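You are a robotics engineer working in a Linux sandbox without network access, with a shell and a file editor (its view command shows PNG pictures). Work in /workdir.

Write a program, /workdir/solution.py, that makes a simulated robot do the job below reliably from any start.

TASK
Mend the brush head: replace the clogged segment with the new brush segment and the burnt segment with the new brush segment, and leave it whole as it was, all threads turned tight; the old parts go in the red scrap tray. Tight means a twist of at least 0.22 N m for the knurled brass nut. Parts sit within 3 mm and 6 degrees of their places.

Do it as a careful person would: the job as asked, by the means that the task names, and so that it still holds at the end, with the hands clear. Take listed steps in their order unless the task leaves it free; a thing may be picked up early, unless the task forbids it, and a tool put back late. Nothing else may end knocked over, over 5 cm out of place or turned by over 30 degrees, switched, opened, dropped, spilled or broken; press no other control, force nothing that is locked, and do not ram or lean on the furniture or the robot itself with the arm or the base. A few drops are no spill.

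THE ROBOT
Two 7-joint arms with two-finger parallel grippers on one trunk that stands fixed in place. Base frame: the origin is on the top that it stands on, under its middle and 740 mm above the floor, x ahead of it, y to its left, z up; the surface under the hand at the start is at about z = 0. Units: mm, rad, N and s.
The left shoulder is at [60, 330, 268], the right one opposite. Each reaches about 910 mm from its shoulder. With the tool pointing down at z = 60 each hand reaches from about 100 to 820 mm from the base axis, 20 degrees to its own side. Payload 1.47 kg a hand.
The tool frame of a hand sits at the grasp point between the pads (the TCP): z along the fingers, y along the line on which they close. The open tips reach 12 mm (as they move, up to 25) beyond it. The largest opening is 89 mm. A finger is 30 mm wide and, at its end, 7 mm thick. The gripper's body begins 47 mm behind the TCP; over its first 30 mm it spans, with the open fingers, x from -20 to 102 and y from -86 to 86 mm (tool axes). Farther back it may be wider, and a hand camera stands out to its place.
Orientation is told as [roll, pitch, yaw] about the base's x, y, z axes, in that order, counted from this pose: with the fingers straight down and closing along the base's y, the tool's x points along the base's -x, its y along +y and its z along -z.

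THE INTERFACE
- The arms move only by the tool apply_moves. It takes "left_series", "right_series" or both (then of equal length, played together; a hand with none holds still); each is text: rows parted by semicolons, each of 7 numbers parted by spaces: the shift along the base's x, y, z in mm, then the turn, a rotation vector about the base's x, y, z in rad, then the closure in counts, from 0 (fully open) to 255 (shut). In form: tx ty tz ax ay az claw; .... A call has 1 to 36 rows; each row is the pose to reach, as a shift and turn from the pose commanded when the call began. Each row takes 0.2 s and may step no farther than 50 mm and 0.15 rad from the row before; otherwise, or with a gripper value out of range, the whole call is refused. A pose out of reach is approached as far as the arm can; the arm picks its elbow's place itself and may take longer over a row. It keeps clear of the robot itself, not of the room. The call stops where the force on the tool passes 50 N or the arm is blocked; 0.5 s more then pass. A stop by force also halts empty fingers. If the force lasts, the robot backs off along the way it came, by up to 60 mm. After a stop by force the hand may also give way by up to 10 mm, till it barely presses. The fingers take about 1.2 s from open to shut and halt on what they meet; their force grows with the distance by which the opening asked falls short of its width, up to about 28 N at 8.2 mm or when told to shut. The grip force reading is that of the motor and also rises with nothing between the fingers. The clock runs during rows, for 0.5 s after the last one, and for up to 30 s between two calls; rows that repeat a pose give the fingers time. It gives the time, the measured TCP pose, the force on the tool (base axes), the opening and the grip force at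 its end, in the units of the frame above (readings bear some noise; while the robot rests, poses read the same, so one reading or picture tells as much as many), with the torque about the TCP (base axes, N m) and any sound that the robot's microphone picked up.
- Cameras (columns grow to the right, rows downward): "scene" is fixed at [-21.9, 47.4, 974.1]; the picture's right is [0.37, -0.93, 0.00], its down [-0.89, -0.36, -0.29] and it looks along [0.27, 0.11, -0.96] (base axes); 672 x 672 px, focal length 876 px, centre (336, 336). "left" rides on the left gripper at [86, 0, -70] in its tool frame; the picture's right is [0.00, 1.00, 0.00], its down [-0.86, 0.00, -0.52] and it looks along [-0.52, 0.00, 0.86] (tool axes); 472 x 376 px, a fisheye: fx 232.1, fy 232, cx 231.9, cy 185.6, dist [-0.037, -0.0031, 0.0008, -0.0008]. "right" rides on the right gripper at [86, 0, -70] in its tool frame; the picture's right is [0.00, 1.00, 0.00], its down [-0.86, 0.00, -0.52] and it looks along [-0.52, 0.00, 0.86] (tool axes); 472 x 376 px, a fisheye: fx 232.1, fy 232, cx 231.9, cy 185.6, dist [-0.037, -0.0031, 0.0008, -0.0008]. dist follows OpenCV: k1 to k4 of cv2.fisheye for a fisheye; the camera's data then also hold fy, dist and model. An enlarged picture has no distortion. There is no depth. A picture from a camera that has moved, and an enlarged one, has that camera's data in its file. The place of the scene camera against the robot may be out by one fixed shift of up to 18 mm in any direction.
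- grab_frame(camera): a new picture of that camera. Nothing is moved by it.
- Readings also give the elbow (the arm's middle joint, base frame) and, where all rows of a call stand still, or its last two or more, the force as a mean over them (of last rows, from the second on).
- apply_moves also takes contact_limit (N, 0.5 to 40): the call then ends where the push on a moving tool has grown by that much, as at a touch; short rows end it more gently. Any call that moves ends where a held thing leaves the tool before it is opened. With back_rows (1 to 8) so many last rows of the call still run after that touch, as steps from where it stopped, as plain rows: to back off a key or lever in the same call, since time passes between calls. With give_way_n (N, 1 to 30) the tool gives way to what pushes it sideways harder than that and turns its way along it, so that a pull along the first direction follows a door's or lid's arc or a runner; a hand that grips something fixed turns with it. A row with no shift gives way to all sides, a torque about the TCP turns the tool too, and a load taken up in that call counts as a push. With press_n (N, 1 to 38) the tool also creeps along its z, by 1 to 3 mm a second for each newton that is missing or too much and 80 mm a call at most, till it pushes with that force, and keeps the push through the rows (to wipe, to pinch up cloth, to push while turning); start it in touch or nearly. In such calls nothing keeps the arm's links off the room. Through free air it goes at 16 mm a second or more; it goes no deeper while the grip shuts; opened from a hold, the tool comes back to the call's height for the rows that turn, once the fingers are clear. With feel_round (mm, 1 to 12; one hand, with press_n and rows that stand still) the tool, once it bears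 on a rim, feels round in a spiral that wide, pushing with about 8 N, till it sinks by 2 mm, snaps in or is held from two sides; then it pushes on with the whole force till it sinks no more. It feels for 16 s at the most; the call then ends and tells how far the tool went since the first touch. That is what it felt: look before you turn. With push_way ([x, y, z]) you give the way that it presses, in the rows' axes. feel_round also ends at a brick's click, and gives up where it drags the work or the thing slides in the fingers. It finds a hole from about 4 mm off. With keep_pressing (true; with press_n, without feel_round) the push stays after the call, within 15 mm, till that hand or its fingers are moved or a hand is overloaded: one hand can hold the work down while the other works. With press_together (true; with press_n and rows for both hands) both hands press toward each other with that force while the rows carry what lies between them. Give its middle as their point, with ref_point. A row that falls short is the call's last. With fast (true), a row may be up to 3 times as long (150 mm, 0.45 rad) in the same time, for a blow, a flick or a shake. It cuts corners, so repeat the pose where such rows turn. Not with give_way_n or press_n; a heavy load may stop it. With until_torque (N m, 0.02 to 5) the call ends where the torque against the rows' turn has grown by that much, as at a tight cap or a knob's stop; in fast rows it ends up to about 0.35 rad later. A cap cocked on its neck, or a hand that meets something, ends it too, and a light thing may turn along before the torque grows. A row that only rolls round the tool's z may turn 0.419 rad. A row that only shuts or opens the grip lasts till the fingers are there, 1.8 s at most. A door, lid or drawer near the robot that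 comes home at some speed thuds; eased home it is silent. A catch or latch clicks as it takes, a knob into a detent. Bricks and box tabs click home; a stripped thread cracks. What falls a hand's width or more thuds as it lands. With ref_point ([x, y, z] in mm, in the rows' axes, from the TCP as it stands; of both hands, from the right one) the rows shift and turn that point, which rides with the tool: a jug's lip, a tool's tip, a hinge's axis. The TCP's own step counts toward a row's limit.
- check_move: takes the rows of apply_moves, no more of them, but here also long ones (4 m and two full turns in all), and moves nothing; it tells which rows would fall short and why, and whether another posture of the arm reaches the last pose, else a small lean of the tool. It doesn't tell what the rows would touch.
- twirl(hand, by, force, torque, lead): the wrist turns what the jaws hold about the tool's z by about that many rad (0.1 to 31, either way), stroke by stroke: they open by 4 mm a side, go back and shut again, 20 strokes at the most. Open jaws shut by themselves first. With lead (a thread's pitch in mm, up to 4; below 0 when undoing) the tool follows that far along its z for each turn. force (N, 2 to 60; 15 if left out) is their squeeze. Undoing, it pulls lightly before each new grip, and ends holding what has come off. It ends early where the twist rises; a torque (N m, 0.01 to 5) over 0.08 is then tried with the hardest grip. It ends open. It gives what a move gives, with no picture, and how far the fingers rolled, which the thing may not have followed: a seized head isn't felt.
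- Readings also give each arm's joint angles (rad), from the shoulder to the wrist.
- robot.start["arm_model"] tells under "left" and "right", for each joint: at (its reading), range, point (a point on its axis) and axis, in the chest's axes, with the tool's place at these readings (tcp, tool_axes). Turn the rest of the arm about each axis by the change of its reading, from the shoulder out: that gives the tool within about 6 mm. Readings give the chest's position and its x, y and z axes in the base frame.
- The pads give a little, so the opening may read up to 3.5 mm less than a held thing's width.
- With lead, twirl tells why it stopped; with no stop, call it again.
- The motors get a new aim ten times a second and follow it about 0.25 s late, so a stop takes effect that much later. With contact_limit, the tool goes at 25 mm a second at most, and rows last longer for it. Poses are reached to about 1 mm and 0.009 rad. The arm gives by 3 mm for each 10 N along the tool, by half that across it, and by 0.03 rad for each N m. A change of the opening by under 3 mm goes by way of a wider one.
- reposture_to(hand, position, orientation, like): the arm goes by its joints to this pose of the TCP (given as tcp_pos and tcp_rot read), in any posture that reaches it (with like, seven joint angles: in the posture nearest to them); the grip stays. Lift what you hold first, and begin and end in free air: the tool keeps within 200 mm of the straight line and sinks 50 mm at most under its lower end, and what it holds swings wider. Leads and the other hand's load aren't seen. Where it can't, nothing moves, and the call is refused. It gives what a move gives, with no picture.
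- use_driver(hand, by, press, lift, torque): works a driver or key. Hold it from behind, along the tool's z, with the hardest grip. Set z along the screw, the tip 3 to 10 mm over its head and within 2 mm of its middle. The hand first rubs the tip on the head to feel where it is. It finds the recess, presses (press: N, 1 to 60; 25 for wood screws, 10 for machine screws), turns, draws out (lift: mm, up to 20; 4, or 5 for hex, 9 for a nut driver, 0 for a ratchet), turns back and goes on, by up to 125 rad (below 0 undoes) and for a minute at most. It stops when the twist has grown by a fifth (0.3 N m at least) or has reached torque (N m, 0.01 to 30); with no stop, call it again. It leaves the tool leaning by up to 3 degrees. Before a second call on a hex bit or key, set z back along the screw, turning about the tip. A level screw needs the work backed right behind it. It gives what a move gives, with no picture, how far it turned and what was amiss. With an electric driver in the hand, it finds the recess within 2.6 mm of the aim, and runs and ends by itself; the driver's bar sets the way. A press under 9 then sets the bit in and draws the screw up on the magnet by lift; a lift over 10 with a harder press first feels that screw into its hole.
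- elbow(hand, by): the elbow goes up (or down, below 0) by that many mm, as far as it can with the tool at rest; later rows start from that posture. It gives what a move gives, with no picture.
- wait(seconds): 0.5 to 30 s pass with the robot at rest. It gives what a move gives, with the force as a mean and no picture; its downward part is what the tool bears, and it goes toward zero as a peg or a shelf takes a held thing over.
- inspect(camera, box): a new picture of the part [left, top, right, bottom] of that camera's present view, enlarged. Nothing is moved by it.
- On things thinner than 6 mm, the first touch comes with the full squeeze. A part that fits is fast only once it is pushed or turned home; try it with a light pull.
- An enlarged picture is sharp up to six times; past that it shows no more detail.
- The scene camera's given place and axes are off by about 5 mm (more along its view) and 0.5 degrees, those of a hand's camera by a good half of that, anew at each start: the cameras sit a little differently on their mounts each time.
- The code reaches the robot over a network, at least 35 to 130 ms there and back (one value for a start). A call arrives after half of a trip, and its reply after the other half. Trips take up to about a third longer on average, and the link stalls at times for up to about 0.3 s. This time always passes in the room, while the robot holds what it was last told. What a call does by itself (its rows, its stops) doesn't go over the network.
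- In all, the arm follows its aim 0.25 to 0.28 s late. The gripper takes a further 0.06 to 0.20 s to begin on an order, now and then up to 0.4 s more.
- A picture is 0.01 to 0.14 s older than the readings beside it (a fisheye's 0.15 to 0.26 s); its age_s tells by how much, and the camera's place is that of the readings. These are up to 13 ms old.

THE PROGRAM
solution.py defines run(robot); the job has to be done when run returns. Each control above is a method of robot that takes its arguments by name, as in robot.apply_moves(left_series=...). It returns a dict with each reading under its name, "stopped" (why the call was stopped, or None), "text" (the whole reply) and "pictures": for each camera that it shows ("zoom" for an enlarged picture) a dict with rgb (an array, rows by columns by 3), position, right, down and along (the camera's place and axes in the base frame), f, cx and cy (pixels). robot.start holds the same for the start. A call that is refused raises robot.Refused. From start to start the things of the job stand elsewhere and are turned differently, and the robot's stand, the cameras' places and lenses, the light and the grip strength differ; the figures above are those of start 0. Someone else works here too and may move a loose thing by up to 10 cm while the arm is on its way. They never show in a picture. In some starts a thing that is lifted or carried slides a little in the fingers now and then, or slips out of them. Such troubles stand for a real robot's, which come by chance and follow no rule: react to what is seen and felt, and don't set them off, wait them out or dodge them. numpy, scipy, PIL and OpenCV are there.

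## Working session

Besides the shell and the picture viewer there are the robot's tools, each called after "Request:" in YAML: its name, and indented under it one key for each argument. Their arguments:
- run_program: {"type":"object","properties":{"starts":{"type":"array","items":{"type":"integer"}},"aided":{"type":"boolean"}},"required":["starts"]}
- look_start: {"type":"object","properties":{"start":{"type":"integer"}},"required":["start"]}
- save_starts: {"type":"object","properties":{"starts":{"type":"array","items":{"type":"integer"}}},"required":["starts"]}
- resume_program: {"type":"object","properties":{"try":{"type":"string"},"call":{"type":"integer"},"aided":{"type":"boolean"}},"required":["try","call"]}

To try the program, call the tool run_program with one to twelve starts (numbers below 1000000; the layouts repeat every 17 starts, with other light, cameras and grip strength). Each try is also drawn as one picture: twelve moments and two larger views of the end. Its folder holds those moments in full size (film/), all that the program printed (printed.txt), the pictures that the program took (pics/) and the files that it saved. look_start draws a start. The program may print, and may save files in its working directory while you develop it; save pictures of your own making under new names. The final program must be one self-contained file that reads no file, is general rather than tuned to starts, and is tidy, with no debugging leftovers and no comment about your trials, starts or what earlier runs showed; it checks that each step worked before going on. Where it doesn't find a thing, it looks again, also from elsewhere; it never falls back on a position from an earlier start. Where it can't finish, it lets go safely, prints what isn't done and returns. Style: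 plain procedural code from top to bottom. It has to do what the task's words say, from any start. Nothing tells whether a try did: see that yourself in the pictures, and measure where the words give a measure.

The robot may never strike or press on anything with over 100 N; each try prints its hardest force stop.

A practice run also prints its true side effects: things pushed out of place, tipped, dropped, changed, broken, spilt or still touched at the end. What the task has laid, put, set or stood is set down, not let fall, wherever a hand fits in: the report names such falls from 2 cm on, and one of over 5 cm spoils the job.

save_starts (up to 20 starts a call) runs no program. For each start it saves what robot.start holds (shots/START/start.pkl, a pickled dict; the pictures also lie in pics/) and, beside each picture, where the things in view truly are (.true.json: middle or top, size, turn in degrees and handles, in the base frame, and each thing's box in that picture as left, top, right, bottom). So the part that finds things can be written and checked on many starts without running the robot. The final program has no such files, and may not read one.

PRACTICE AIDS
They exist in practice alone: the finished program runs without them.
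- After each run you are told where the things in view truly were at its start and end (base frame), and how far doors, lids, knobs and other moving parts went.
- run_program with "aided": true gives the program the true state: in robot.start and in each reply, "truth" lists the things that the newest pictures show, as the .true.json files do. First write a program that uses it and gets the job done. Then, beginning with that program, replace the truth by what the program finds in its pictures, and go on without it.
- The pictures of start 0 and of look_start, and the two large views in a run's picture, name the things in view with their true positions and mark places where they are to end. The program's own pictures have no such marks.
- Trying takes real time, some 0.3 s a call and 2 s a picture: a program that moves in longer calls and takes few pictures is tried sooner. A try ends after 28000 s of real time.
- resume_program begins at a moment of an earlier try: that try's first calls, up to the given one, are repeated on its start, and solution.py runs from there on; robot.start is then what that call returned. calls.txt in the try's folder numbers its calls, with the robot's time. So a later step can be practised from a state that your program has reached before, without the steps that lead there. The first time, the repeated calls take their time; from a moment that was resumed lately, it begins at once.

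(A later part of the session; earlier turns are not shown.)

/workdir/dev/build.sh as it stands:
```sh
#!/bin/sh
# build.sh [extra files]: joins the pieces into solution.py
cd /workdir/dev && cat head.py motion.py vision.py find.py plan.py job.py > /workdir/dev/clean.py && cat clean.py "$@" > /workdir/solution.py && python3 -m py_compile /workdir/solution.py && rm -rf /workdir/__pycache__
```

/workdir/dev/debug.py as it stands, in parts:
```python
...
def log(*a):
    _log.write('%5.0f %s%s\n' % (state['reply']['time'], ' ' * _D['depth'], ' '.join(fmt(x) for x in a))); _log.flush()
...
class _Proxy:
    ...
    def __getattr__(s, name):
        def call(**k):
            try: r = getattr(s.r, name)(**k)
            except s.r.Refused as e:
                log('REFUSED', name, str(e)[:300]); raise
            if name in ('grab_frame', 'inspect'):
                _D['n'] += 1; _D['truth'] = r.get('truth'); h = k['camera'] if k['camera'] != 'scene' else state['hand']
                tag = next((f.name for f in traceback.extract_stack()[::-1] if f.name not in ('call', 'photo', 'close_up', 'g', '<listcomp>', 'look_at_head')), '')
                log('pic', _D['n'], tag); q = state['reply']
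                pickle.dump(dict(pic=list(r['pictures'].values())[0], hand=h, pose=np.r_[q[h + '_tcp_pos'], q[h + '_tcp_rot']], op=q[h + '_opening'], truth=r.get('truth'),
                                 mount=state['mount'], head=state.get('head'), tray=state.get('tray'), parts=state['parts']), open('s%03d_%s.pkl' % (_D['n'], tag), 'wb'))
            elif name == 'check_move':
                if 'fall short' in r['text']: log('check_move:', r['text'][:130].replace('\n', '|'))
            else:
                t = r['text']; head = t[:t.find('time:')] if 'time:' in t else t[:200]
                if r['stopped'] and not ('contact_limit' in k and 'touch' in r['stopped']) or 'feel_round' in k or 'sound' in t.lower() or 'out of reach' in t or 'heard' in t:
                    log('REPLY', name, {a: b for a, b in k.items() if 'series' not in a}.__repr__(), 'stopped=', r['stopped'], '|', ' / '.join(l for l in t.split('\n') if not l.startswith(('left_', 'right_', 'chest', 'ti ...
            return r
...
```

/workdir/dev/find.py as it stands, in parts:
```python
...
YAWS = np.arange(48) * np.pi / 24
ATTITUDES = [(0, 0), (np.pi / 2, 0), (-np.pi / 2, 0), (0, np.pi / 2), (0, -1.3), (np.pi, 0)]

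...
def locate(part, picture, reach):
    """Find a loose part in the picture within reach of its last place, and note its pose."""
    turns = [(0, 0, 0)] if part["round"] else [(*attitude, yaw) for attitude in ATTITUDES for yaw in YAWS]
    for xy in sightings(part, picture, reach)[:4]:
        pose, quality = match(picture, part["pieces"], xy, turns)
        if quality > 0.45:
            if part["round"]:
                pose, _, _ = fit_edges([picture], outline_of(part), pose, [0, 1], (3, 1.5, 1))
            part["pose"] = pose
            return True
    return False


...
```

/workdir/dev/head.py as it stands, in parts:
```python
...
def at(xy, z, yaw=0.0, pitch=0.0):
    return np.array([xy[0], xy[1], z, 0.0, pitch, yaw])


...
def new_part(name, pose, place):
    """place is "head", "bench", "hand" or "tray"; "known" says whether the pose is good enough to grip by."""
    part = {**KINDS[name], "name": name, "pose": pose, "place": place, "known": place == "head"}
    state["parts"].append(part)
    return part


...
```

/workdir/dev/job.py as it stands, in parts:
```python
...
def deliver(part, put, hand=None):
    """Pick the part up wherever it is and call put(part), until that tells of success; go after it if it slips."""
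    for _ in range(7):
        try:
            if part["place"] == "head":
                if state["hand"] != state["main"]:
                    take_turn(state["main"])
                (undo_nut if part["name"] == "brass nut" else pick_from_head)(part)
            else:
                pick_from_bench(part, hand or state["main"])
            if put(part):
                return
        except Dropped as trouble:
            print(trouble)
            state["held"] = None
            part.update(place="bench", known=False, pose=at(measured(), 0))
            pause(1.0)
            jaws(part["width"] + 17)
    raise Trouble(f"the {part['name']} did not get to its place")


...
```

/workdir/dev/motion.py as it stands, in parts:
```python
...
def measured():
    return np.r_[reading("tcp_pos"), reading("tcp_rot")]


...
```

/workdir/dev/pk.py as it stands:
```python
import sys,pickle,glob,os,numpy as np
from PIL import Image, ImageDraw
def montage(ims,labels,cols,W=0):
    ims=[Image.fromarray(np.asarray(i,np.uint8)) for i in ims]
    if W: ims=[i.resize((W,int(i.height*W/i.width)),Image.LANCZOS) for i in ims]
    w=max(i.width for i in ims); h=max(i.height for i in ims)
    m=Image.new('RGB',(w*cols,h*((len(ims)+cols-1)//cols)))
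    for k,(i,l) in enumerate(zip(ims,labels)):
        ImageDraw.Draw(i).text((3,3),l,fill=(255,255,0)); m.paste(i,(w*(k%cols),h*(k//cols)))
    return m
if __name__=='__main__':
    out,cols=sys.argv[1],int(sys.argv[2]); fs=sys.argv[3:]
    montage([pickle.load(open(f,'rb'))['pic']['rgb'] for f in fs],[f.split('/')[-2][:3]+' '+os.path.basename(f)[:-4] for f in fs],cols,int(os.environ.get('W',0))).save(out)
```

```bash
cd /workdir/dev && cat > sub.py <<'E'
def sub(f,a,b,n=1):
    s=open('/workdir/dev/'+f).read(); assert s.count(a)==n,(f,a,s.count(a))
    open('/workdir/dev/'+f,'w').write(s.replace(a,b))
def between(f,a,b,new):
    s=open('/workdir/dev/'+f).read(); i=s.index(a); j=s.index(b,i+1) if b else len(s)
    open('/workdir/dev/'+f,'w').write(s[:i]+new+s[j:])
E
python3 - <<'E'
from sub import *
sub('find.py','(0, -1.3)','(0, -1.83)')
sub('find.py','''    turns = [(0, 0, 0)] if part["round"] else [(*attitude, yaw) for attitude in ATTITUDES for yaw in YAWS]
''','''    attitudes = ATTITUDES if part["fallen"] else ATTITUDES[:1]
    turns = [(0, 0, 0)] if part["round"] else [(*attitude, yaw) for attitude in attitudes for yaw in YAWS]
''')
sub('head.py','"known": place == "head"}','"known": place == "head", "fallen": False}')
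sub('job.py','part.update(place="bench", known=False, pose=at(measured(), 0))','part.update(place="bench", known=False, fallen=True, pose=at(measured(), 0))')
sub('debug.py',"if r['stopped'] and not ('contact_limit' in k and 'touch' in r['stopped'])","if r['stopped'] and not ('changed by as much' in r['stopped'] or 'torque grew' in r['stopped'])")
sub('debug.py',"if not l.startswith(('left_', 'right_', 'chest', 'time'))","if not l.startswith(('left', 'right', 'chest', 'time', 'stopped in'))")
E
./build.sh debug.py
```

```text
(no output)
```

Request:
run_program:
  starts: [0,15,12,7]
  aided: true

```text
start 0: the program ran to its end; ended at 383 s after 198 calls; force stops 0; side effects: none; picture: runs/019_start0/film.png
truly, at the start (base frame, mm): brush segment middle [142.0, 244.0, 26.0], turned -51.0 degrees; brush segment middle [317.0, 220.0, 72.0], turned -30.0 degrees; brush segment middle [317.0, 280.0, 72.0], turned 30.0 degrees; brush segment middle [265.0, 310.0, 72.0], turned 90.0 degrees; brush segment middle [300.0, 116.0, 26.0], turned 34.0 degrees; brush segment middle [213.0, 220.0, 72.0], turned -150.0 degrees; clamp disc middle [265.0, 250.0, 63.0], turned -90.0 degrees; steel washer middle [265.0, 250.0, 76.0], turned -90.0 degrees; knurled brass nut middle [265.0, 250.0, 88.0], turned -90.0 degrees; clogged segment middle [265.0, 190.0, 72.0], turned -90.0 degrees; burnt segment middle [213.0, 280.0, 72.0], turned 150.0 degrees; red scrap tray top [283.0, 413.0, 4.0], turned -107.0 degrees; leaflet middle [498.0, 189.0, 133.0], turned -89.0 degrees; thread paste tin middle [535.0, -220.0, 35.0], turned -95.0 degrees; scrap tray middle [283.0, 413.0, 18.0], turned -107.0 degrees
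truly, at the end (base frame, mm): brush segment middle [142.0, 244.0, 26.0], turned -51.0 degrees; brush segment middle [317.0, 220.0, 72.0], turned -30.0 degrees; brush segment middle [317.0, 280.0, 72.0], turned 30.0 degrees; brush segment middle [265.0, 310.0, 72.0], turned 90.0 degrees; brush segment middle [265.0, 190.0, 72.0], turned -90.0 degrees; brush segment middle [213.0, 220.0, 72.0], turned -150.0 degrees; clamp disc middle [257.0, -19.0, 9.0], turned -90.0 degrees; steel washer middle [348.0, 50.0, 4.0], turned -87.0 degrees; knurled brass nut middle [208.0, 91.0, 8.0], turned 6.0 degrees; clogged segment middle [106.0, 53.0, 26.0], turned 0.0 degrees; burnt segment middle [295.0, 95.0, 26.0], turned 150.0 degrees; red scrap tray top [283.0, 413.0, 4.0], turned -107.0 degrees; scrap tray middle [283.0, 413.0, 18.0], turned -107.0 degrees; leaflet middle [498.0, 189.0, 133.0], turned -89.0 degrees
Stopped: the right hand was stopped on its way: out of reach. Not done: replace the burnt segment; put disc, washer and nut back and turn the nut tight; put the old segments in the scrap tray.
The hand could not be lifted clear: the right hand was stopped on its way: out of reach
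sim time 383

start 15: the program ran to its end; ended at 383 s after 221 calls; force stops 0; side effects: none; picture: runs/019_start15/film.png
truly, at the start (base frame, mm): brush segment middle [122.0, 199.0, 26.0], turned 98.0 degrees; brush segment middle [317.0, 220.0, 72.0], turned -30.0 degrees; brush segment middle [317.0, 280.0, 72.0], turned 30.0 degrees; brush segment middle [265.0, 310.0, 72.0], turned 90.0 degrees; brush segment middle [155.0, 120.0, 26.0], turned 171.0 degrees; brush segment middle [213.0, 220.0, 72.0], turned -150.0 degrees; clamp disc middle [265.0, 250.0, 63.0], turned -90.0 degrees; steel washer middle [265.0, 250.0, 76.0], turned -90.0 degrees; knurled brass nut middle [265.0, 250.0, 88.0], turned -90.0 degrees; clogged segment middle [265.0, 190.0, 72.0], turned -90.0 degrees; burnt segment middle [213.0, 280.0, 72.0], turned 150.0 degrees; red scrap tray top [285.0, 470.0, 4.0], turned -90.0 degrees; leaflet middle [510.0, 299.0, 133.0], turned -92.0 degrees; scrap tray middle [285.0, 470.0, 18.0], turned -90.0 degrees; thread paste tin middle [535.0, -220.0, 35.0], turned -95.0 degrees; dust mask box middle [535.0, 730.0, 35.0], turned -84.0 degrees
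truly, at the end (base frame, mm): brush segment middle [122.0, 199.0, 26.0], turned 98.0 degrees; brush segment middle [317.0, 220.0, 72.0], turned -30.0 degrees; brush segment middle [317.0, 280.0, 72.0], turned 30.0 degrees; brush segment middle [265.0, 310.0, 72.0], turned 90.0 degrees; brush segment middle [265.0, 190.0, 72.0], turned -90.0 degrees; brush segment middle [213.0, 220.0, 72.0], turned -150.0 degrees; clamp disc middle [292.0, -6.0, 9.0], turned -120.0 degrees; steel washer middle [244.0, 99.0, 4.0], turned -27.0 degrees; knurled brass nut middle [324.0, 106.0, 8.0], turned -117.0 degrees; clogged segment middle [167.0, 22.0, 26.0], turned -150.0 degrees; burnt segment middle [428.0, 4.0, 26.0], turned 120.0 degrees; red scrap tray top [285.0, 470.0, 4.0], turned -90.0 degrees; leaflet middle [510.0, 299.0, 133.0], turned -92.0 degrees
Stopped: the new segment could not be picked up. Not done: replace the burnt segment; put disc, washer and nut back and turn the nut tight; put the old segments in the scrap tray.
sim time 383

start 12: the program ran to its end; ended at 271 s after 123 calls; force stops 0; side effects: none; picture: runs/019_start12/film.png
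truly, at the start (base frame, mm): brush segment middle [223.0, -116.0, 26.0], turned 132.0 degrees; brush segment middle [422.0, -115.0, 72.0], turned 15.0 degrees; brush segment middle [380.0, -73.0, 72.0], turned 75.0 degrees; brush segment middle [322.0, -88.0, 72.0], turned 135.0 degrees; brush segment middle [422.0, -275.0, 26.0], turned -179.0 degrees; brush segment middle [349.0, -189.0, 72.0], turned -105.0 degrees; clamp disc middle [364.0, -131.0, 63.0], turned -45.0 degrees; steel washer middle [364.0, -131.0, 76.0], turned -45.0 degrees; knurled brass nut middle [364.0, -131.0, 88.0], turned -45.0 degrees; clogged segment middle [407.0, -173.0, 72.0], turned -45.0 degrees; burnt segment middle [306.0, -146.0, 72.0], turned -165.0 degrees; red scrap tray top [223.0, 39.0, 4.0], turned -45.0 degrees; leaflet middle [576.0, -12.0, 133.0], turned -44.0 degrees; scrap tray middle [223.0, 39.0, 18.0], turned -45.0 degrees
truly, at the end (base frame, mm): brush segment middle [223.0, -116.0, 26.0], turned 132.0 degrees; brush segment middle [422.0, -115.0, 72.0], turned 15.0 degrees; brush segment middle [380.0, -73.0, 72.0], turned 75.0 degrees; brush segment middle [322.0, -88.0, 72.0], turned 135.0 degrees; brush segment middle [422.0, -275.0, 26.0], turned -179.0 degrees; brush segment middle [349.0, -189.0, 72.0], turned -105.0 degrees; clamp disc middle [353.0, 238.0, 9.0], turned -14.0 degrees; steel washer middle [324.0, 125.0, 4.0], turned -4.0 degrees; knurled brass nut middle [143.0, -65.0, 8.0], turned -57.0 degrees; clogged segment middle [249.0, 13.0, 30.0], turned 135.0 degrees; burnt segment middle [306.0, -146.0, 72.0], turned -165.0 degrees; leaflet middle [580.0, -8.0, 133.0], turned -45.0 degrees; scrap tray middle [223.0, 39.0, 18.0], turned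 -45.0 degrees
Stopped: the left hand was stopped on its way: out of reach. Not done: replace the clogged segment; replace the burnt segment; put disc, washer and nut back and turn the nut tight; put the old segments in the scrap tray.
The hand could not be lifted clear: the left hand was stopped on its way: out of reach
sim time 271

start 7: the program ran to its end; ended at 661 s after 375 calls; force stops 0; side effects: none; picture: runs/019_start7/film.png
truly, at the start (base frame, mm): brush segment middle [495.0, 65.0, 26.0], turned -17.0 degrees; brush segment middle [380.0, 2.0, 72.0], turned -75.0 degrees; brush segment middle [422.0, 45.0, 72.0], turned -15.0 degrees; brush segment middle [406.0, 103.0, 72.0], turned 45.0 degrees; brush segment middle [215.0, -56.0, 26.0], turned -109.0 degrees; brush segment middle [306.0, 76.0, 72.0], turned 165.0 degrees; clamp disc middle [364.0, 60.0, 63.0], turned -135.0 degrees; steel washer middle [364.0, 60.0, 76.0], turned -135.0 degrees; knurled brass nut middle [364.0, 60.0, 88.0], turned -135.0 degrees; clogged segment middle [322.0, 18.0, 72.0], turned -135.0 degrees; burnt segment middle [349.0, 118.0, 72.0], turned 105.0 degrees; red scrap tray top [534.0, 202.0, 4.0], turned -135.0 degrees; leaflet middle [538.0, -110.0, 133.0], turned -133.0 degrees; scrap tray middle [534.0, 202.0, 18.0], turned -135.0 degrees
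truly, at the end (base frame, mm): brush segment middle [349.0, 118.0, 72.0], turned 106.0 degrees; brush segment middle [380.0, 2.0, 72.0], turned -74.0 degrees; brush segment middle [422.0, 45.0, 72.0], turned -15.0 degrees; brush segment middle [406.0, 102.0, 72.0], turned 46.0 degrees; brush segment middle [322.0, 18.0, 72.0], turned -134.0 degrees; brush segment middle [306.0, 76.0, 72.0], turned 166.0 degrees; clamp disc middle [364.0, 60.0, 63.0], turned -127.0 degrees; steel washer middle [364.0, 60.0, 76.0], turned -97.0 degrees; knurled brass nut middle [364.0, 60.0, 88.0], turned -68.0 degrees; clogged segment middle [501.0, 167.0, 30.0], turned -136.0 degrees; burnt segment middle [558.0, 221.0, 30.0], turned 134.0 degrees; red scrap tray top [529.0, 196.0, 4.0], turned -136.0 degrees; leaflet middle [538.0, -110.0, 133.0], turned -133.0 degrees; scrap tray middle [529.0, 196.0, 18.0], turned -136.0 degrees
The nut is tight, with a twist of 0.27 N m.
sim time 661
```

```bash
cd /workdir; cat > dev/lg.sh <<'E'
#!/bin/sh
# lg.sh run [from time] [to time]
awk -v a=${2:-0} -v b=${3:-99999} '$1>=a && $1<=b' /workdir/runs/$1/log.txt | grep -vE " pic |< lower|< lay_aside|match|> lower" | sed 's/| 0.00 0.00/|/g; s/| -0.00 0.00/|/g; s/| 0.00 -0.00/|/g; s/| -0.00 -0.00/|/g' | cut -c1-${W:-200}
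E
chmod +x dev/lg.sh; echo ---0; W=330 dev/lg.sh 019_start0 340; echo ---15; dev/lg.sh 019_start15 330 | uniq -s6 -c | head -60; echo ---12; W=330 dev/lg.sh 019_start12 245; grep -E "find_head|take_turn" runs/019_start12/log.txt
```

```text
---0
  340   go_to_best 96 -> [288.7 98.3 47.0 | 2.62] wrist -1.6 span 486
  346    feel 39.00 4.00 24 -> True z 48.00 F [0.3, -0.1, 0.3] op 31.80
  350    let_go burnt segment bench [288.7 98.3 0.0 | 2.62]
  350 < scrap True
  350 > pick_from_bench new segment right
  350  > search new segment
  352   check_move: right hand would fall short: row 7, 8, 9, 10, 11, 12, 13, 14 (row 7: the arm would meet the other arm; short by 10.0 mm and 0.0 ra
  352   check_move: right hand would fall short: row 21, 22, 23, 24, 25, 26, 27, 28 (row 21: the arm would meet the other arm; short by 12.0 mm and 0.
  355   go_to_best 24 -> [205.0 206.9 170.0 | 2.62] wrist -1.8 span 556
  355   locate new segment False [144.4 241.9 0.0 | 5.50] TRUE-err [-1.4, 2.5] z26.0 dyaw 6.0
  355   locate new segment False [144.4 241.9 0.0 | 5.50] TRUE-err [-1.4, 2.5] z26.0 dyaw 6.0
  355   check_move: right hand would fall short: row 4, 5, 6, 7, 8, 9, 10, 11, 12, 13, 14 (row 4: the arm would meet the other arm; short by 16.0 mm a
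  355   check_move: right hand would fall short: row 18, 19, 20, 21, 22, 23, 24, 25, 26, 27, 28 (row 18: the arm would meet the other arm; short by 7.
  355   check_move: right hand would fall short: row 3, 4, 5, 6, 7, 8, 9, 10, 11, 12, 13, 14 (row 3: the arm would meet the other arm; short by 18.0 m
  355   check_move: right hand would fall short: row 16, 17, 18, 19, 20, 21, 22, 23, 24, 25, 26, 27, 28 (row 16: the arm would meet the other arm; sho
  355   check_move: right hand would fall short: row 4, 5, 6, 7, 8, 9, 10, 11, 12, 13, 14 (row 4: the arm would meet the other arm; short by 8.0 mm an
  355   check_move: right hand would fall short: row 18, 19, 20, 21, 22, 23, 24, 25, 26, 27, 28 (row 18: the arm would meet the other arm; short by 5.
  355   check_move: right hand would fall short: row 5, 6, 7, 8, 9, 10, 11, 12, 13, 14 (row 5: the arm would meet the other arm; short by 8.0 mm and 0
  373   go_to_best 24 -> [144.4 241.9 260.0 | 6.54] wrist 2.0 span 578
  373   locate new segment True [146.8 238.9 0.0 | 5.37] TRUE-err [1.0, -0.5] z26.0 dyaw -1.5
  373   check_move: right hand would fall short: row 1, 2, 3, 4, 5, 6, 7, 8, 9, 10, 11, 12, 13, 14 (row 1: the arm would meet the other arm; short by 
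  380   go_to_best 24 -> [146.8 238.9 170.0 | 6.54] wrist 2.0 span 575
  380   locate new segment True [146.2 238.7 0.0 | 5.50] TRUE-err [0.4, -0.6] z26.0 dyaw 6.0
  380  < search True
  380  go_to_best 16 -> None 
  380  > take_turn left
  380   REPLY apply_moves {} stopped= None | 
  382  ! take_turn Trouble the right hand was stopped on its way: out of reach
  382 ! pick_from_bench Trouble the right hand was stopped on its way: out of reach
  382 > stand_back
  382  REPLY apply_moves {} stopped= None | 
---15
      1   340  go_to_best 16 -> None 
      1   340  > take_turn right
      1   347  check_move: right hand would fall short: row 7, 8, 9, 10, 11, 12, 13, 14 (row 7: the arm would meet the other arm; short by 22.0 mm and 0.035 
      1   347  check_move: right hand would fall short: row 6, 7, 8, 9, 10, 11, 12, 13, 14, 21, 22, 23, 24, 25, 26, 27, 28 (row 6: the arm is stretched; shor
      1   347  check_move: right hand would fall short: row 6, 7, 8, 9, 10, 11, 12, 13, 14 (row 6: the arm would meet the other arm; short by 38.0 mm and 0.4
      1   347  check_move: right hand would fall short: row 6, 7, 8, 9, 10, 11, 12, 13, 14, 21, 22, 23, 24, 25, 26, 27, 28 (row 6: the arm is stretched; shor
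      1   347  check_move: right hand would fall short: row 5, 6, 7, 8, 9, 10, 11, 12, 13, 14 (row 5: the arm would meet the other arm; short by 14.0 mm and 
      1   347  check_move: right hand would fall short: row 6, 7, 8, 9, 10, 11, 12, 13, 14, 20, 21, 22, 23, 24, 25, 26, 27, 28 (row 6: the arm is stretched; 
      1   347  check_move: right hand would fall short: row 6, 7, 8, 9, 10, 11, 12, 13, 14 (row 6: the arm would meet the other arm; short by 12.0 mm and 0.0
      1   347  check_move: right hand would fall short: row 6, 7, 8, 9, 10, 11, 12, 20, 21, 22, 23, 24, 25, 26, 27, 28 (row 6: the arm is stretched; short by
      1   347  check_move: right hand would fall short: row 14 (row 14: the arm would meet the robot's body; short by 3.0 mm and 0.0 rad; no clear posture re
      1   347  check_move: right hand would fall short: row 6, 7, 8, 9, 10, 13, 14, 15, 28 (row 6: the arm is stretched; short by 10.0 mm and 0.0 rad; no cle
      1   347  check_move: right hand would fall short: row 5, 6, 7, 8, 9, 10, 11, 12, 13, 14 (row 5: the arm would meet the other arm; short by 23.0 mm and 
      1   347  check_move: right hand would fall short: row 6, 7, 8, 9, 10, 11, 12, 13, 14, 15, 16, 17, 18, 19, 20, 21, 22, 23, 24, 25, 26, 27, 28 (row 6: th
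      1   347  go_to_best 16 -> None 
      1   347  > take_turn left
      1   354  go_to_best 16 -> None 
      1   354  > take_turn right
      1   360  check_move: right hand would fall short: row 7, 8, 9, 10, 11, 12, 13, 14 (row 7: the arm would meet the other arm; short by 22.0 mm and 0.035 
      1   360  check_move: right hand would fall short: row 6, 7, 8, 9, 10, 11, 12, 13, 14, 21, 22, 23, 24, 25, 26, 27, 28 (row 6: the arm is stretched; shor
      1   360  check_move: right hand would fall short: row 6, 7, 8, 9, 10, 11, 12, 13, 14 (row 6: the arm would meet the other arm; short by 38.0 mm and 0.4
      1   360  check_move: right hand would fall short: row 6, 7, 8, 9, 10, 11, 12, 13, 14, 21, 22, 23, 24, 25, 26, 27, 28 (row 6: the arm is stretched; shor
      1   360  check_move: right hand would fall short: row 5, 6, 7, 8, 9, 10, 11, 12, 13, 14 (row 5: the arm would meet the other arm; short by 14.0 mm and 
      1   360  check_move: right hand would fall short: row 6, 7, 8, 9, 10, 11, 12, 13, 14, 15, 20, 21, 22, 23, 24, 25, 26, 27, 28 (row 6: the arm is stretch
      1   360  check_move: right hand would fall short: row 6, 7, 8, 9, 10, 11, 12, 13, 14 (row 6: the arm would meet the other arm; short by 12.0 mm and 0.0
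      1   360  check_move: right hand would fall short: row 6, 7, 8, 9, 10, 11, 12, 20, 21, 22, 23, 24, 25, 26, 27, 28 (row 6: the arm is stretched; short by
      1   360  check_move: right hand would fall short: row 14 (row 14: the arm would meet the robot's body; short by 3.0 mm and 0.0 rad; no clear posture re
      1   360  check_move: right hand would fall short: row 6, 7, 8, 9, 10, 13, 14, 15, 28 (row 6: the arm is stretched; short by 10.0 mm and 0.0 rad; no cle
      1   360  check_move: right hand would fall short: row 5, 6, 7, 8, 9, 10, 11, 12, 13, 14 (row 5: the arm would meet the other arm; short by 23.0 mm and 
      1   360  check_move: right hand would fall short: row 6, 7, 8, 9, 10, 11, 12, 13, 14, 15, 16, 17, 18, 19, 20, 21, 22, 23, 24, 25, 26, 27, 28 (row 6: th
      1   360  go_to_best 16 -> None 
      1   360  > take_turn left
      1   368  go_to_best 16 -> None 
      1   368  > take_turn right
      1   375  check_move: right hand would fall short: row 7, 8, 9, 10, 11, 12, 13, 14 (row 7: the arm would meet the other arm; short by 20.0 mm and 0.035 
      1   375  check_move: right hand would fall short: row 6, 7, 8, 9, 10, 11, 12, 13, 14, 21, 22, 23, 24, 25, 26, 27, 28 (row 6: the arm is stretched; shor
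      1   375  check_move: right hand would fall short: row 6, 7, 8, 9, 10, 11, 12, 13, 14 (row 6: the arm would meet the other arm; short by 37.0 mm and 0.4
      1   375  check_move: right hand would fall short: row 6, 7, 8, 9, 10, 11, 12, 13, 14, 21, 22, 23, 24, 25, 26, 27, 28 (row 6: the arm is stretched; shor
      1   375  check_move: right hand would fall short: row 5, 6, 7, 8, 9, 10, 11, 12, 13, 14 (row 5: the arm would meet the other arm; short by 14.0 mm and 
      1   375  check_move: right hand would fall short: row 6, 7, 8, 9, 10, 11, 12, 13, 14, 20, 21, 22, 23, 24, 25, 26, 27, 28 (row 6: the arm is stretched; 
      1   375  check_move: right hand would fall short: row 6, 7, 8, 9, 10, 11, 12, 13, 14 (row 6: the arm would meet the other arm; short by 12.0 mm and 0.0
      1   375  check_move: right hand would fall short: row 6, 7, 8, 9, 10, 11, 12, 20, 21, 22, 23, 24, 25, 26, 27, 28 (row 6: the arm is stretched; short by
      1   375  check_move: right hand would fall short: row 14 (row 14: the arm would meet the robot's body; short by 3.0 mm and 0.0 rad; no clear posture re
      1   375  check_move: right hand would fall short: row 6, 7, 8, 9, 13, 14, 15, 28 (row 6: the arm is stretched; short by 10.0 mm and 0.0 rad; no clear p
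      1   375  check_move: right hand would fall short: row 5, 6, 7, 8, 9, 10, 11, 12, 13, 14 (row 5: the arm would meet the other arm; short by 23.0 mm and 
      1   375  check_move: right hand would fall short: row 6, 7, 8, 9, 10, 11, 12, 13, 14, 15, 16, 17, 18, 19, 20, 21, 22, 23, 24, 25, 26, 27, 28 (row 6: th
      1   375  go_to_best 16 -> None 
      1   375  > take_turn left
      1   383  go_to_best 16 -> None 
      1   383 ! pick_from_bench Trouble the new segment could not be picked up
      1   383 > stand_back
---12
  248  go_to_best 24 -> [247.0 15.7 51.0 | 2.36] wrist 0.2 span 366
  248  > follow_tray
  248   find_tray [222.9 40.3 0.0 | 2.36] TRUE-err [-0.1, 1.3] z18.0 dyaw -180.0
  248  < follow_tray True
  256   feel 43.00 4.00 24 -> True z 52.10 F [1.3, 0.8, 0.0] op 31.70
  260   let_go clogged segment tray [244.1 19.1 4.0 | 2.36]
  260  locate clogged segment True [245.1 18.2 0.0 | 2.36] TRUE-err [0.3, 1.0] z30.0 dyaw 0.0
  260 < scrap True
  260 > pick_from_bench new segment left
  260  > search new segment
  268   go_to_best 24 -> [466.7 -228.2 170.0 | 3.93] wrist 1.7 span 691
  268   locate new segment True [414.8 -276.6 0.0 | 3.14] TRUE-err [-1.2, -1.5] z26.0 dyaw -1.0
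  268  < search True
  268  go_to_best 16 -> None 
  268  > take_turn right
  268   REPLY apply_moves {} stopped= None | 
  270  ! take_turn Trouble the left hand was stopped on its way: out of reach
  270 ! pick_from_bench Trouble the left hand was stopped on its way: out of reach
  270 > stand_back
  270  REPLY apply_moves {} stopped= None | 
    0 find_head [370.0, -122.0]
    0  > take_turn left
   23  find_head [363.5, -135.5]
  268  > take_turn right
  270  ! take_turn Trouble the left hand was stopped on its way: out of reach
```

```bash
cd /workdir && dev/lg.sh 019_start7 190 | grep -vE "close_on brass|let_go"
```

```text
  191  close_on clamp disc True op 39.90 [364.7 60.0 86.7 | 2.42] wrist 0.00
  191 > lay_aside clamp disc left
  196  go_to_best 96 -> [176.8 63.5 32.0 | 1.89] wrist -0.1 span 291
  203   feel 24.00 4.00 24 -> True z 32.90 F [-0.6, 0.3, 1.4] op 39.90
  207 > measure_pockets
  210  fit_edges darkness [364.8 59.5 0.0 | -0.26] -> [364.6 59.6 0.0 | -0.27] agree 0.65 
  210 > pick_from_head clogged segment
  221  feel 94.00 6.00 8 -> False z 93.20 F [0.5, 0.7, -0.4] op 48.40
  223  close_on clogged segment True op 31.80 [317.7 13.3 93.3 | -2.36] wrist 1.67
  223 > scrap clogged segment
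  229  go_to_best 24 -> [502.5 168.1 51.0 | -2.36] wrist 1.1 span 471
  229  > follow_tray
  229   find_tray [531.8 197.0 0.0 | 0.79] TRUE-err [-2.2, -5.0] z18.0 dyaw -180.0
  229  < follow_tray True
  237   feel 43.00 4.00 24 -> True z 51.30 F [0.9, -1.2, 1.3] op 31.80
  241  locate clogged segment True [502.3 166.5 0.0 | 3.93] TRUE-err [-0.5, -0.3] z30.0 dyaw 0.0
  241 < scrap True
  241 > pick_from_bench new segment left
  241  > search new segment
  248   go_to_best 24 -> [211.3 -65.1 170.0 | 3.93] wrist 2.0 span 423
  248   locate new segment True [211.8 -64.7 0.0 | 4.32] TRUE-err [-1.2, -3.0] z26.0 dyaw -3.5
  248  < search True
  250  go_to_best 16 -> [211.8 -64.7 47.0 | -1.96] wrist 2.4 span 423
  254  locate new segment True [211.7 -64.0 0.0 | 4.32] TRUE-err [-1.3, -2.3] z26.0 dyaw -3.5
  258  feel 48.00 5.00 8 -> False z 48.00 F [-0.8, 0.8, 0.1] op 50.10
  260  close_on new segment True op 32.10 [211.9 -64.2 48.1 | -1.97] wrist 2.38
  260 > seat_segment new segment [317.9 13.0 46.0 | 3.92]
  270  feel 94.00 3.00 -> True z 100.10 F [0.8, 0.4, 0.8] op 32.10
  270  fit_edges darkness [323.6 18.6 52.0 | 3.92] -> [326.6 20.6 52.0 | 3.92] agree 0.30 
  277  feel 90.10 8.00 -> True z 94.30 F [1.6, 1.2, 1.0] op 32.10
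  281 < seat_segment True
  281 > pick_from_head burnt segment
  293  feel 94.00 6.00 8 -> False z 93.90 F [0.0, -0.3, 0.6] op 48.80
  295  close_on burnt segment True op 32.10 [347.8 123.0 94.1 | 1.83] wrist -0.69
  295 > scrap burnt segment
  301  go_to_best 24 -> [553.0 226.7 51.0 | 2.36] wrist -0.6 span 504
  301  > follow_tray
  301   find_tray [538.4 198.9 0.0 | 0.79] TRUE-err [4.4, -3.1] z18.0 dyaw -180.0
  301  < follow_tray True
  309   feel 43.00 4.00 24 -> True z 51.80 F [-0.5, 0.7, 0.7] op 32.10
  313  locate burnt segment True [561.2 228.3 0.0 | 2.36] TRUE-err [2.5, -1.9] z30.0 dyaw 0.0
  313 < scrap True
  313 > pick_from_bench new segment left
  313  > search new segment
  318   go_to_best 24 -> [499.2 61.8 170.0 | 2.36] wrist -0.2 span 515
  318   locate new segment True [501.2 62.7 0.0 | 5.89] TRUE-err [0.4, -0.5] z26.0 dyaw -5.5
  318  < search True
  328  go_to_best 16 -> [501.2 62.7 47.0 | -0.39] wrist -3.0 span 516
  332  locate new segment True [503.0 61.7 0.0 | 5.89] TRUE-err [2.2, -1.5] z26.0 dyaw -5.5
  336  feel 48.00 5.00 8 -> False z 49.80 F [-1.2, -0.2, 2.7] op 50.10
  344  close_on new segment True op 32.20 [505.5 63.8 50.7 | 0.02 -0.01 -0.38] wrist -2.99
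  344 > seat_segment new segment [348.0 123.3 46.0 | 1.83]
  359  feel 94.00 3.00 -> True z 102.40 F [0.2, -0.2, 0.5] op 32.20
  359  fit_edges darkness [350.0 115.5 52.0 | 1.83] -> [351.9 109.3 52.0 | 1.83] agree 0.31 
  369  feel 92.40 8.00 -> True z 96.90 F [0.3, -0.5, 0.4] op 32.20
  373 < seat_segment True
  373 > check_segments
  376 > pick_from_bench clamp disc left
  379  go_to_best 12 -> [176.8 63.5 32.0 | 2.09] wrist 0.1 span 291
  382  fit_edges blueness [178.7 61.0 0.0 | 0.00] -> [178.0 61.9 0.0 | 0.00] agree 0.47 
  382  locate clamp disc True [178.0 61.9 0.0 | 0.00] TRUE-err [1.0, -1.1] z9.0 dyaw 165.0
  387  feel 33.00 5.00 8 -> False z 34.00 F [-0.4, -0.7, 0.0] op 56.90
  390  close_on clamp disc True op 38.80 [178.0 61.6 32.4 | 2.09] wrist 0.11
  390 > put_on_stud clamp disc
  390  > centre_over_stud clamp disc 54.00 0.00
  397   fit_edges blueness [364.5 59.3 111.1 | 0.32] -> [363.8 60.2 108.9 | 0.32] agree 0.50 
  399  < centre_over_stud [365.5 58.5 88.2 | 2.42]
  406  feel 84.22 5.00 -> True z 86.40 F [-0.1, 0.9, 0.3] op 38.80
  410 < put_on_stud True
  410 > check_seated clamp disc
  411  fit_edges blueness [364.8 59.5 54.0 | 0.00] -> [364.8 59.5 53.5 | 0.00] agree 0.55 
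  411 > pick_from_bench washer left
  414  go_to_best 12 -> [344.8 -92.5 26.8 | 2.09] wrist -0.1 span 510
  417  fit_edges redness [344.8 -94.5 0.0 | 0.00] -> [344.6 -93.7 0.0 | 0.00] agree 0.75 
  417  locate washer True [344.6 -93.7 0.0 | 0.00] TRUE-err [0.6, -0.7] z4.0 dyaw 134.0
  423  feel 27.80 5.00 8 -> False z 28.80 F [-0.4, 0.1, 0.0] op 46.70
  426  close_on washer True op 26.70 [345.0 -93.4 26.8 | 2.10] wrist -0.07
  426 > put_on_stud washer
  426  > centre_over_stud washer 72.00 0.00
  440  < centre_over_stud [364.8 59.5 98.8 | 2.42]
  445  feel 94.80 5.00 -> True z 98.80 F [0.1, 0.3, 0.8] op 26.70
  449 < put_on_stud True
  449 > pick_from_bench brass nut left
  455  go_to_best 12 -> [364.8 215.5 27.5 | -2.09] wrist 1.4 span 326
  458  fit_edges redness [365.9 216.0 0.0 | 0.00] -> [366.4 215.8 0.0 | 0.00] agree 1.00 
  458  locate brass nut True [366.4 215.8 0.0 | 0.00] TRUE-err [0.4, -0.2] z8.0 dyaw 50.0
  463  feel 28.50 5.00 8 -> False z 28.60 F [0.9, 0.3, 0.1] op 50.90
  468 > start_nut brass nut
  468  > centre_over_stud brass nut 89.00 2.50
  476   fit_edges redness [364.4 58.8 111.2 | 0.72] -> [364.8 59.5 111.2 | 0.72] agree 0.28 
  484  < centre_over_stud [364.8 59.5 116.5 | -1.37]
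  488  feel 111.50 4.00 -> True z 116.50 F [-0.5, 0.0, 0.2] op 33.50
  494  turn_nut -5.00 -> None z 87.81 tq 0.01 F [-3.7, -0.3, 1.1] wrist -2.50
  495  feel 119.56 6.00 -> True z 115.30 F [-2.9, 1.0, 0.2] op 32.70
  496 < start_nut True
  496 > tighten_nut brass nut
  509  turn_nut -5.00 -> None z 86.61 tq 0.02 F [-0.3, 2.9, 0.3] wrist -2.50
  520  turn_nut -5.00 -> None z 85.42 tq -0.01 F [1.1, 2.3, -0.1] wrist -2.50
  531  turn_nut -5.00 -> None z 84.23 tq 0.06 F [0.1, 1.3, 0.3] wrist -2.50
  542  turn_nut -5.00 -> None z 83.03 tq 0.04 F [-3.7, 2.5, 0.0] wrist -2.50
  553  turn_nut -5.00 -> None z 81.84 tq -0.02 F [0.4, 2.1, 0.3] wrist -2.50
  565  turn_nut -5.00 -> None z 80.64 tq -0.05 F [-0.4, 1.8, -0.2] wrist -2.50
  575  turn_nut -5.00 -> stopped in row 15 (left hand): the torque grew by the amount asked; the commande z 79.86 tq -0.05 F [0.2, -0.7, -0.4] wrist -0.80
  585  twist 0.16 wrist -1.00
  592  twist 0.16 wrist -1.05
  599  twist 0.14 wrist -1.15
  612  twist 0.16 wrist -1.50
  623  twist 0.24 wrist -1.75
  630  twist 0.20 wrist -1.85
  637  twist 0.10 wrist -1.90
  644  twist 0.27 wrist -2.00
  655 < tighten_nut 0.27
  655 > check_seated brass nut
  656  fit_edges redness [364.8 59.5 80.0 | 0.00] -> [364.8 59.5 80.0 | 0.00] agree 0.59 
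  656 > stand_back
```

```bash
cd /workdir && ls runs; for r in 016_start6 017_start15; do echo == $r; cut -c1-420 runs/$r/printed.txt | head -30; done; R=runs/019_start; W=420 python3 dev/pk.py pics/a.png 3 ${R}0/s001* $(ls ${R}0/*search.pkl | tail -4 | sed -n '1p;4p') ${R}15/s002* $(ls ${R}15/*search.pkl | tail -1) $(ls ${R}7/*search.pkl | tail -1) $(ls ${R}7/*pick_from_bench.pkl | sed -n 2p) $(ls ${R}7/*seat_segment.pkl | sed -n 2p)
```

```text
002_start0
003_start6
004_start6
005_start6
006_start6
007_start6
008_start6
009_start6
010_start6
011_start0
012_start0
013_start0
014_start6
015_start6
016_start6
017_start12
017_start15
017_start2
018_start6
019_start0
019_start12
019_start15
019_start7
== 016_start6
9 left 2
-0.01 -0.02 -0.11 0.03 -0.05 -0.07 -0.08 -0.01 248 nut off 7 116.50177738812087
248   held gripped knurle [-0.1, -0.6, -19.9] yaw 73 tilt 0 op 32.6
250   held lifted knurle [-0.1, 0.1, -19.7] yaw 73 tilt 0 op 32.6
256   held arrived knurle [-0.4, 0.1, -20.1] yaw 73 tilt 0 op 32.6
265 down knurle [371.7, 233.4, 28.0] expected 27 [0.3, 0.4, 0.0]
265   held down knurle [0.0, 0.5, -20.0] yaw 73 tilt 0 op 32.6
284   held gripped steel  [0.2, -0.3, -23.1] yaw 88 tilt 0 op 28.0
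286   held lifted steel  [0.3, 0.5, -22.7] yaw 88 tilt 0 op 28.0
293   held arrived steel  [0.1, -0.1, -22.9] yaw 88 tilt 0 op 28.0
302 down steel  [272.0, 209.1, 27.1] expected 26.8 [0.8, 0.4, -1.1]
302   held down steel  [0.0, 0.0, -23.1] yaw 88 tilt 0 op 28.0
321   held gripped clamp  [0.0, -0.0, -21.9] yaw 88 tilt 0 op 39.8
323   held lifted clamp  [0.3, -0.4, -21.8] yaw 88 tilt 0 op 39.8
330   held arrived clamp  [0.3, -0.3, -21.6] yaw 87 tilt 0 op 39.8
332 down clamp  [203.3, 130.9, 30.9] expected 32 [0.9, -0.5, 0.5]
332   held down clamp  [-0.1, 0.4, -21.9] yaw 87 tilt 0 op 39.8
360   held gripped clogge [-6.6, -0.0, -16.3] yaw 0 tilt 0 op 32.2
363   held lifted clogge [-6.6, 0.4, -15.6] yaw 0 tilt 0 op 32.2
370   held arrived clogge [-6.8, 0.0, -21.6] yaw 0 tilt 1 op 32.2
370 SLIP clogged segment arrived
373 down clogge [556.0, 223.7, 52.3] expected 51.313678510157715 [0.2, 0.5, 0.5]
373   held down clogge [-5.8, 0.2, -21.3] yaw 0 tilt 1 op 32.2
398   held gripped brush  [-4.5, 0.2, -16.2] yaw 0 tilt 0 op 31.9
401   held lifted brush  [-4.7, 0.4, -15.7] yaw 0 tilt 0 op 31.9
405   held arrived brush  [-4.8, 0.5, -15.8] yaw 0 tilt 0 op 31.9
413 down brush  [316.7, 12.9, 94.4] expected 88 [0.4, 0.6, 0.9]
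413 HIGH
413   held down brush  [-4.6, 0.2, -16.4] yaw 0 tilt 0 op 31.9
432   held gripped burnt  [-6.3, 0.1, -16.1] yaw 0 tilt 0 op 32.0
== 017_start15
7 parked left [26.9, 339.5, 565.5]
36 spare [121.2, 204.9] d 3.1 wrist 0.3 False right hand would fall short: row 4, 5, 6, 7, 8, 9, 10, 11, 12 (row 4: the arm would meet the other arm; short by 15.0 mm and 0.157 rad; no clear postu
36 spare [121.2, 204.9] d 0 wrist -2.9 False right hand would fall short: row 4, 5, 6, 7, 8, 9, 10, 11, 12 (row 4: the arm would meet the other arm; short by 15.0 mm and 0.157 rad; no clear postu
36 spare [149.1, 120.9] d 3.1 wrist 1.6 True 
39 spare [149.1, 120.9] d 0 wrist -1.5 True 
62 op 32.9 27.8
62 yaw [-90.0]
78 tighten [0.11, 0.08, 0.09, 0.06, 0.15, 0.16, 0.1, 0.22, 0.11, 0.15, 0.18, 0.38] [-124.0]
97 loosen [0.22, 0.11, -0.02, 0.07, 0.14, -0.08, 0.02, -0.07, 0.04, 0.1, 0.02, 0.08, -0.02, -0.06, -0.09, -0.01] [-55.0]
122 tighten [-0.01, -0.02, 0.06, 0.05, 0.05, -0.05, 0.02, 0.11, 0.02, 0.02, -0.02, 0.15, 0.11, -0.07, 0.09, -0.02, 0.36, 0.39, 0.19, 0.33] [-142.0]
124 loose [-57.0]
144 time: 143.9|left_tcp_pos: [-358.9, 493.7, 399.9]|left_tcp_rot: [-0.002, -0.002, -0.37]|left_ft_force: [-1.1, 0.2, 0.6]|left_mean force: [-0.06, 0.14, 0.15]|left_wrist_torque: [0.01, 0.0, 0.0]|left_opening: 88.9|left_grasp_force: 0.0|left_joint angles: [-2.658, -0.066, -0.105, 1.621, -0.009, 1.588, 0.009]|left_elbow: [27.7, 341.3 [173.0]
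160 roll 3.8 [0.6, 0.1, 0.3] [244.6, -168.5, 433.3]
164 roll 3.8 [-0.8, 1.3, 0.3] [141.0, -132.9, 476.8]
168 roll 3.8 [0.1, 0.1, 0.1] [247.9, -169.5, 435.9]
172 roll 3.8 [0.4, 0.6, 0.5] [143.0, -133.1, 478.5]
```

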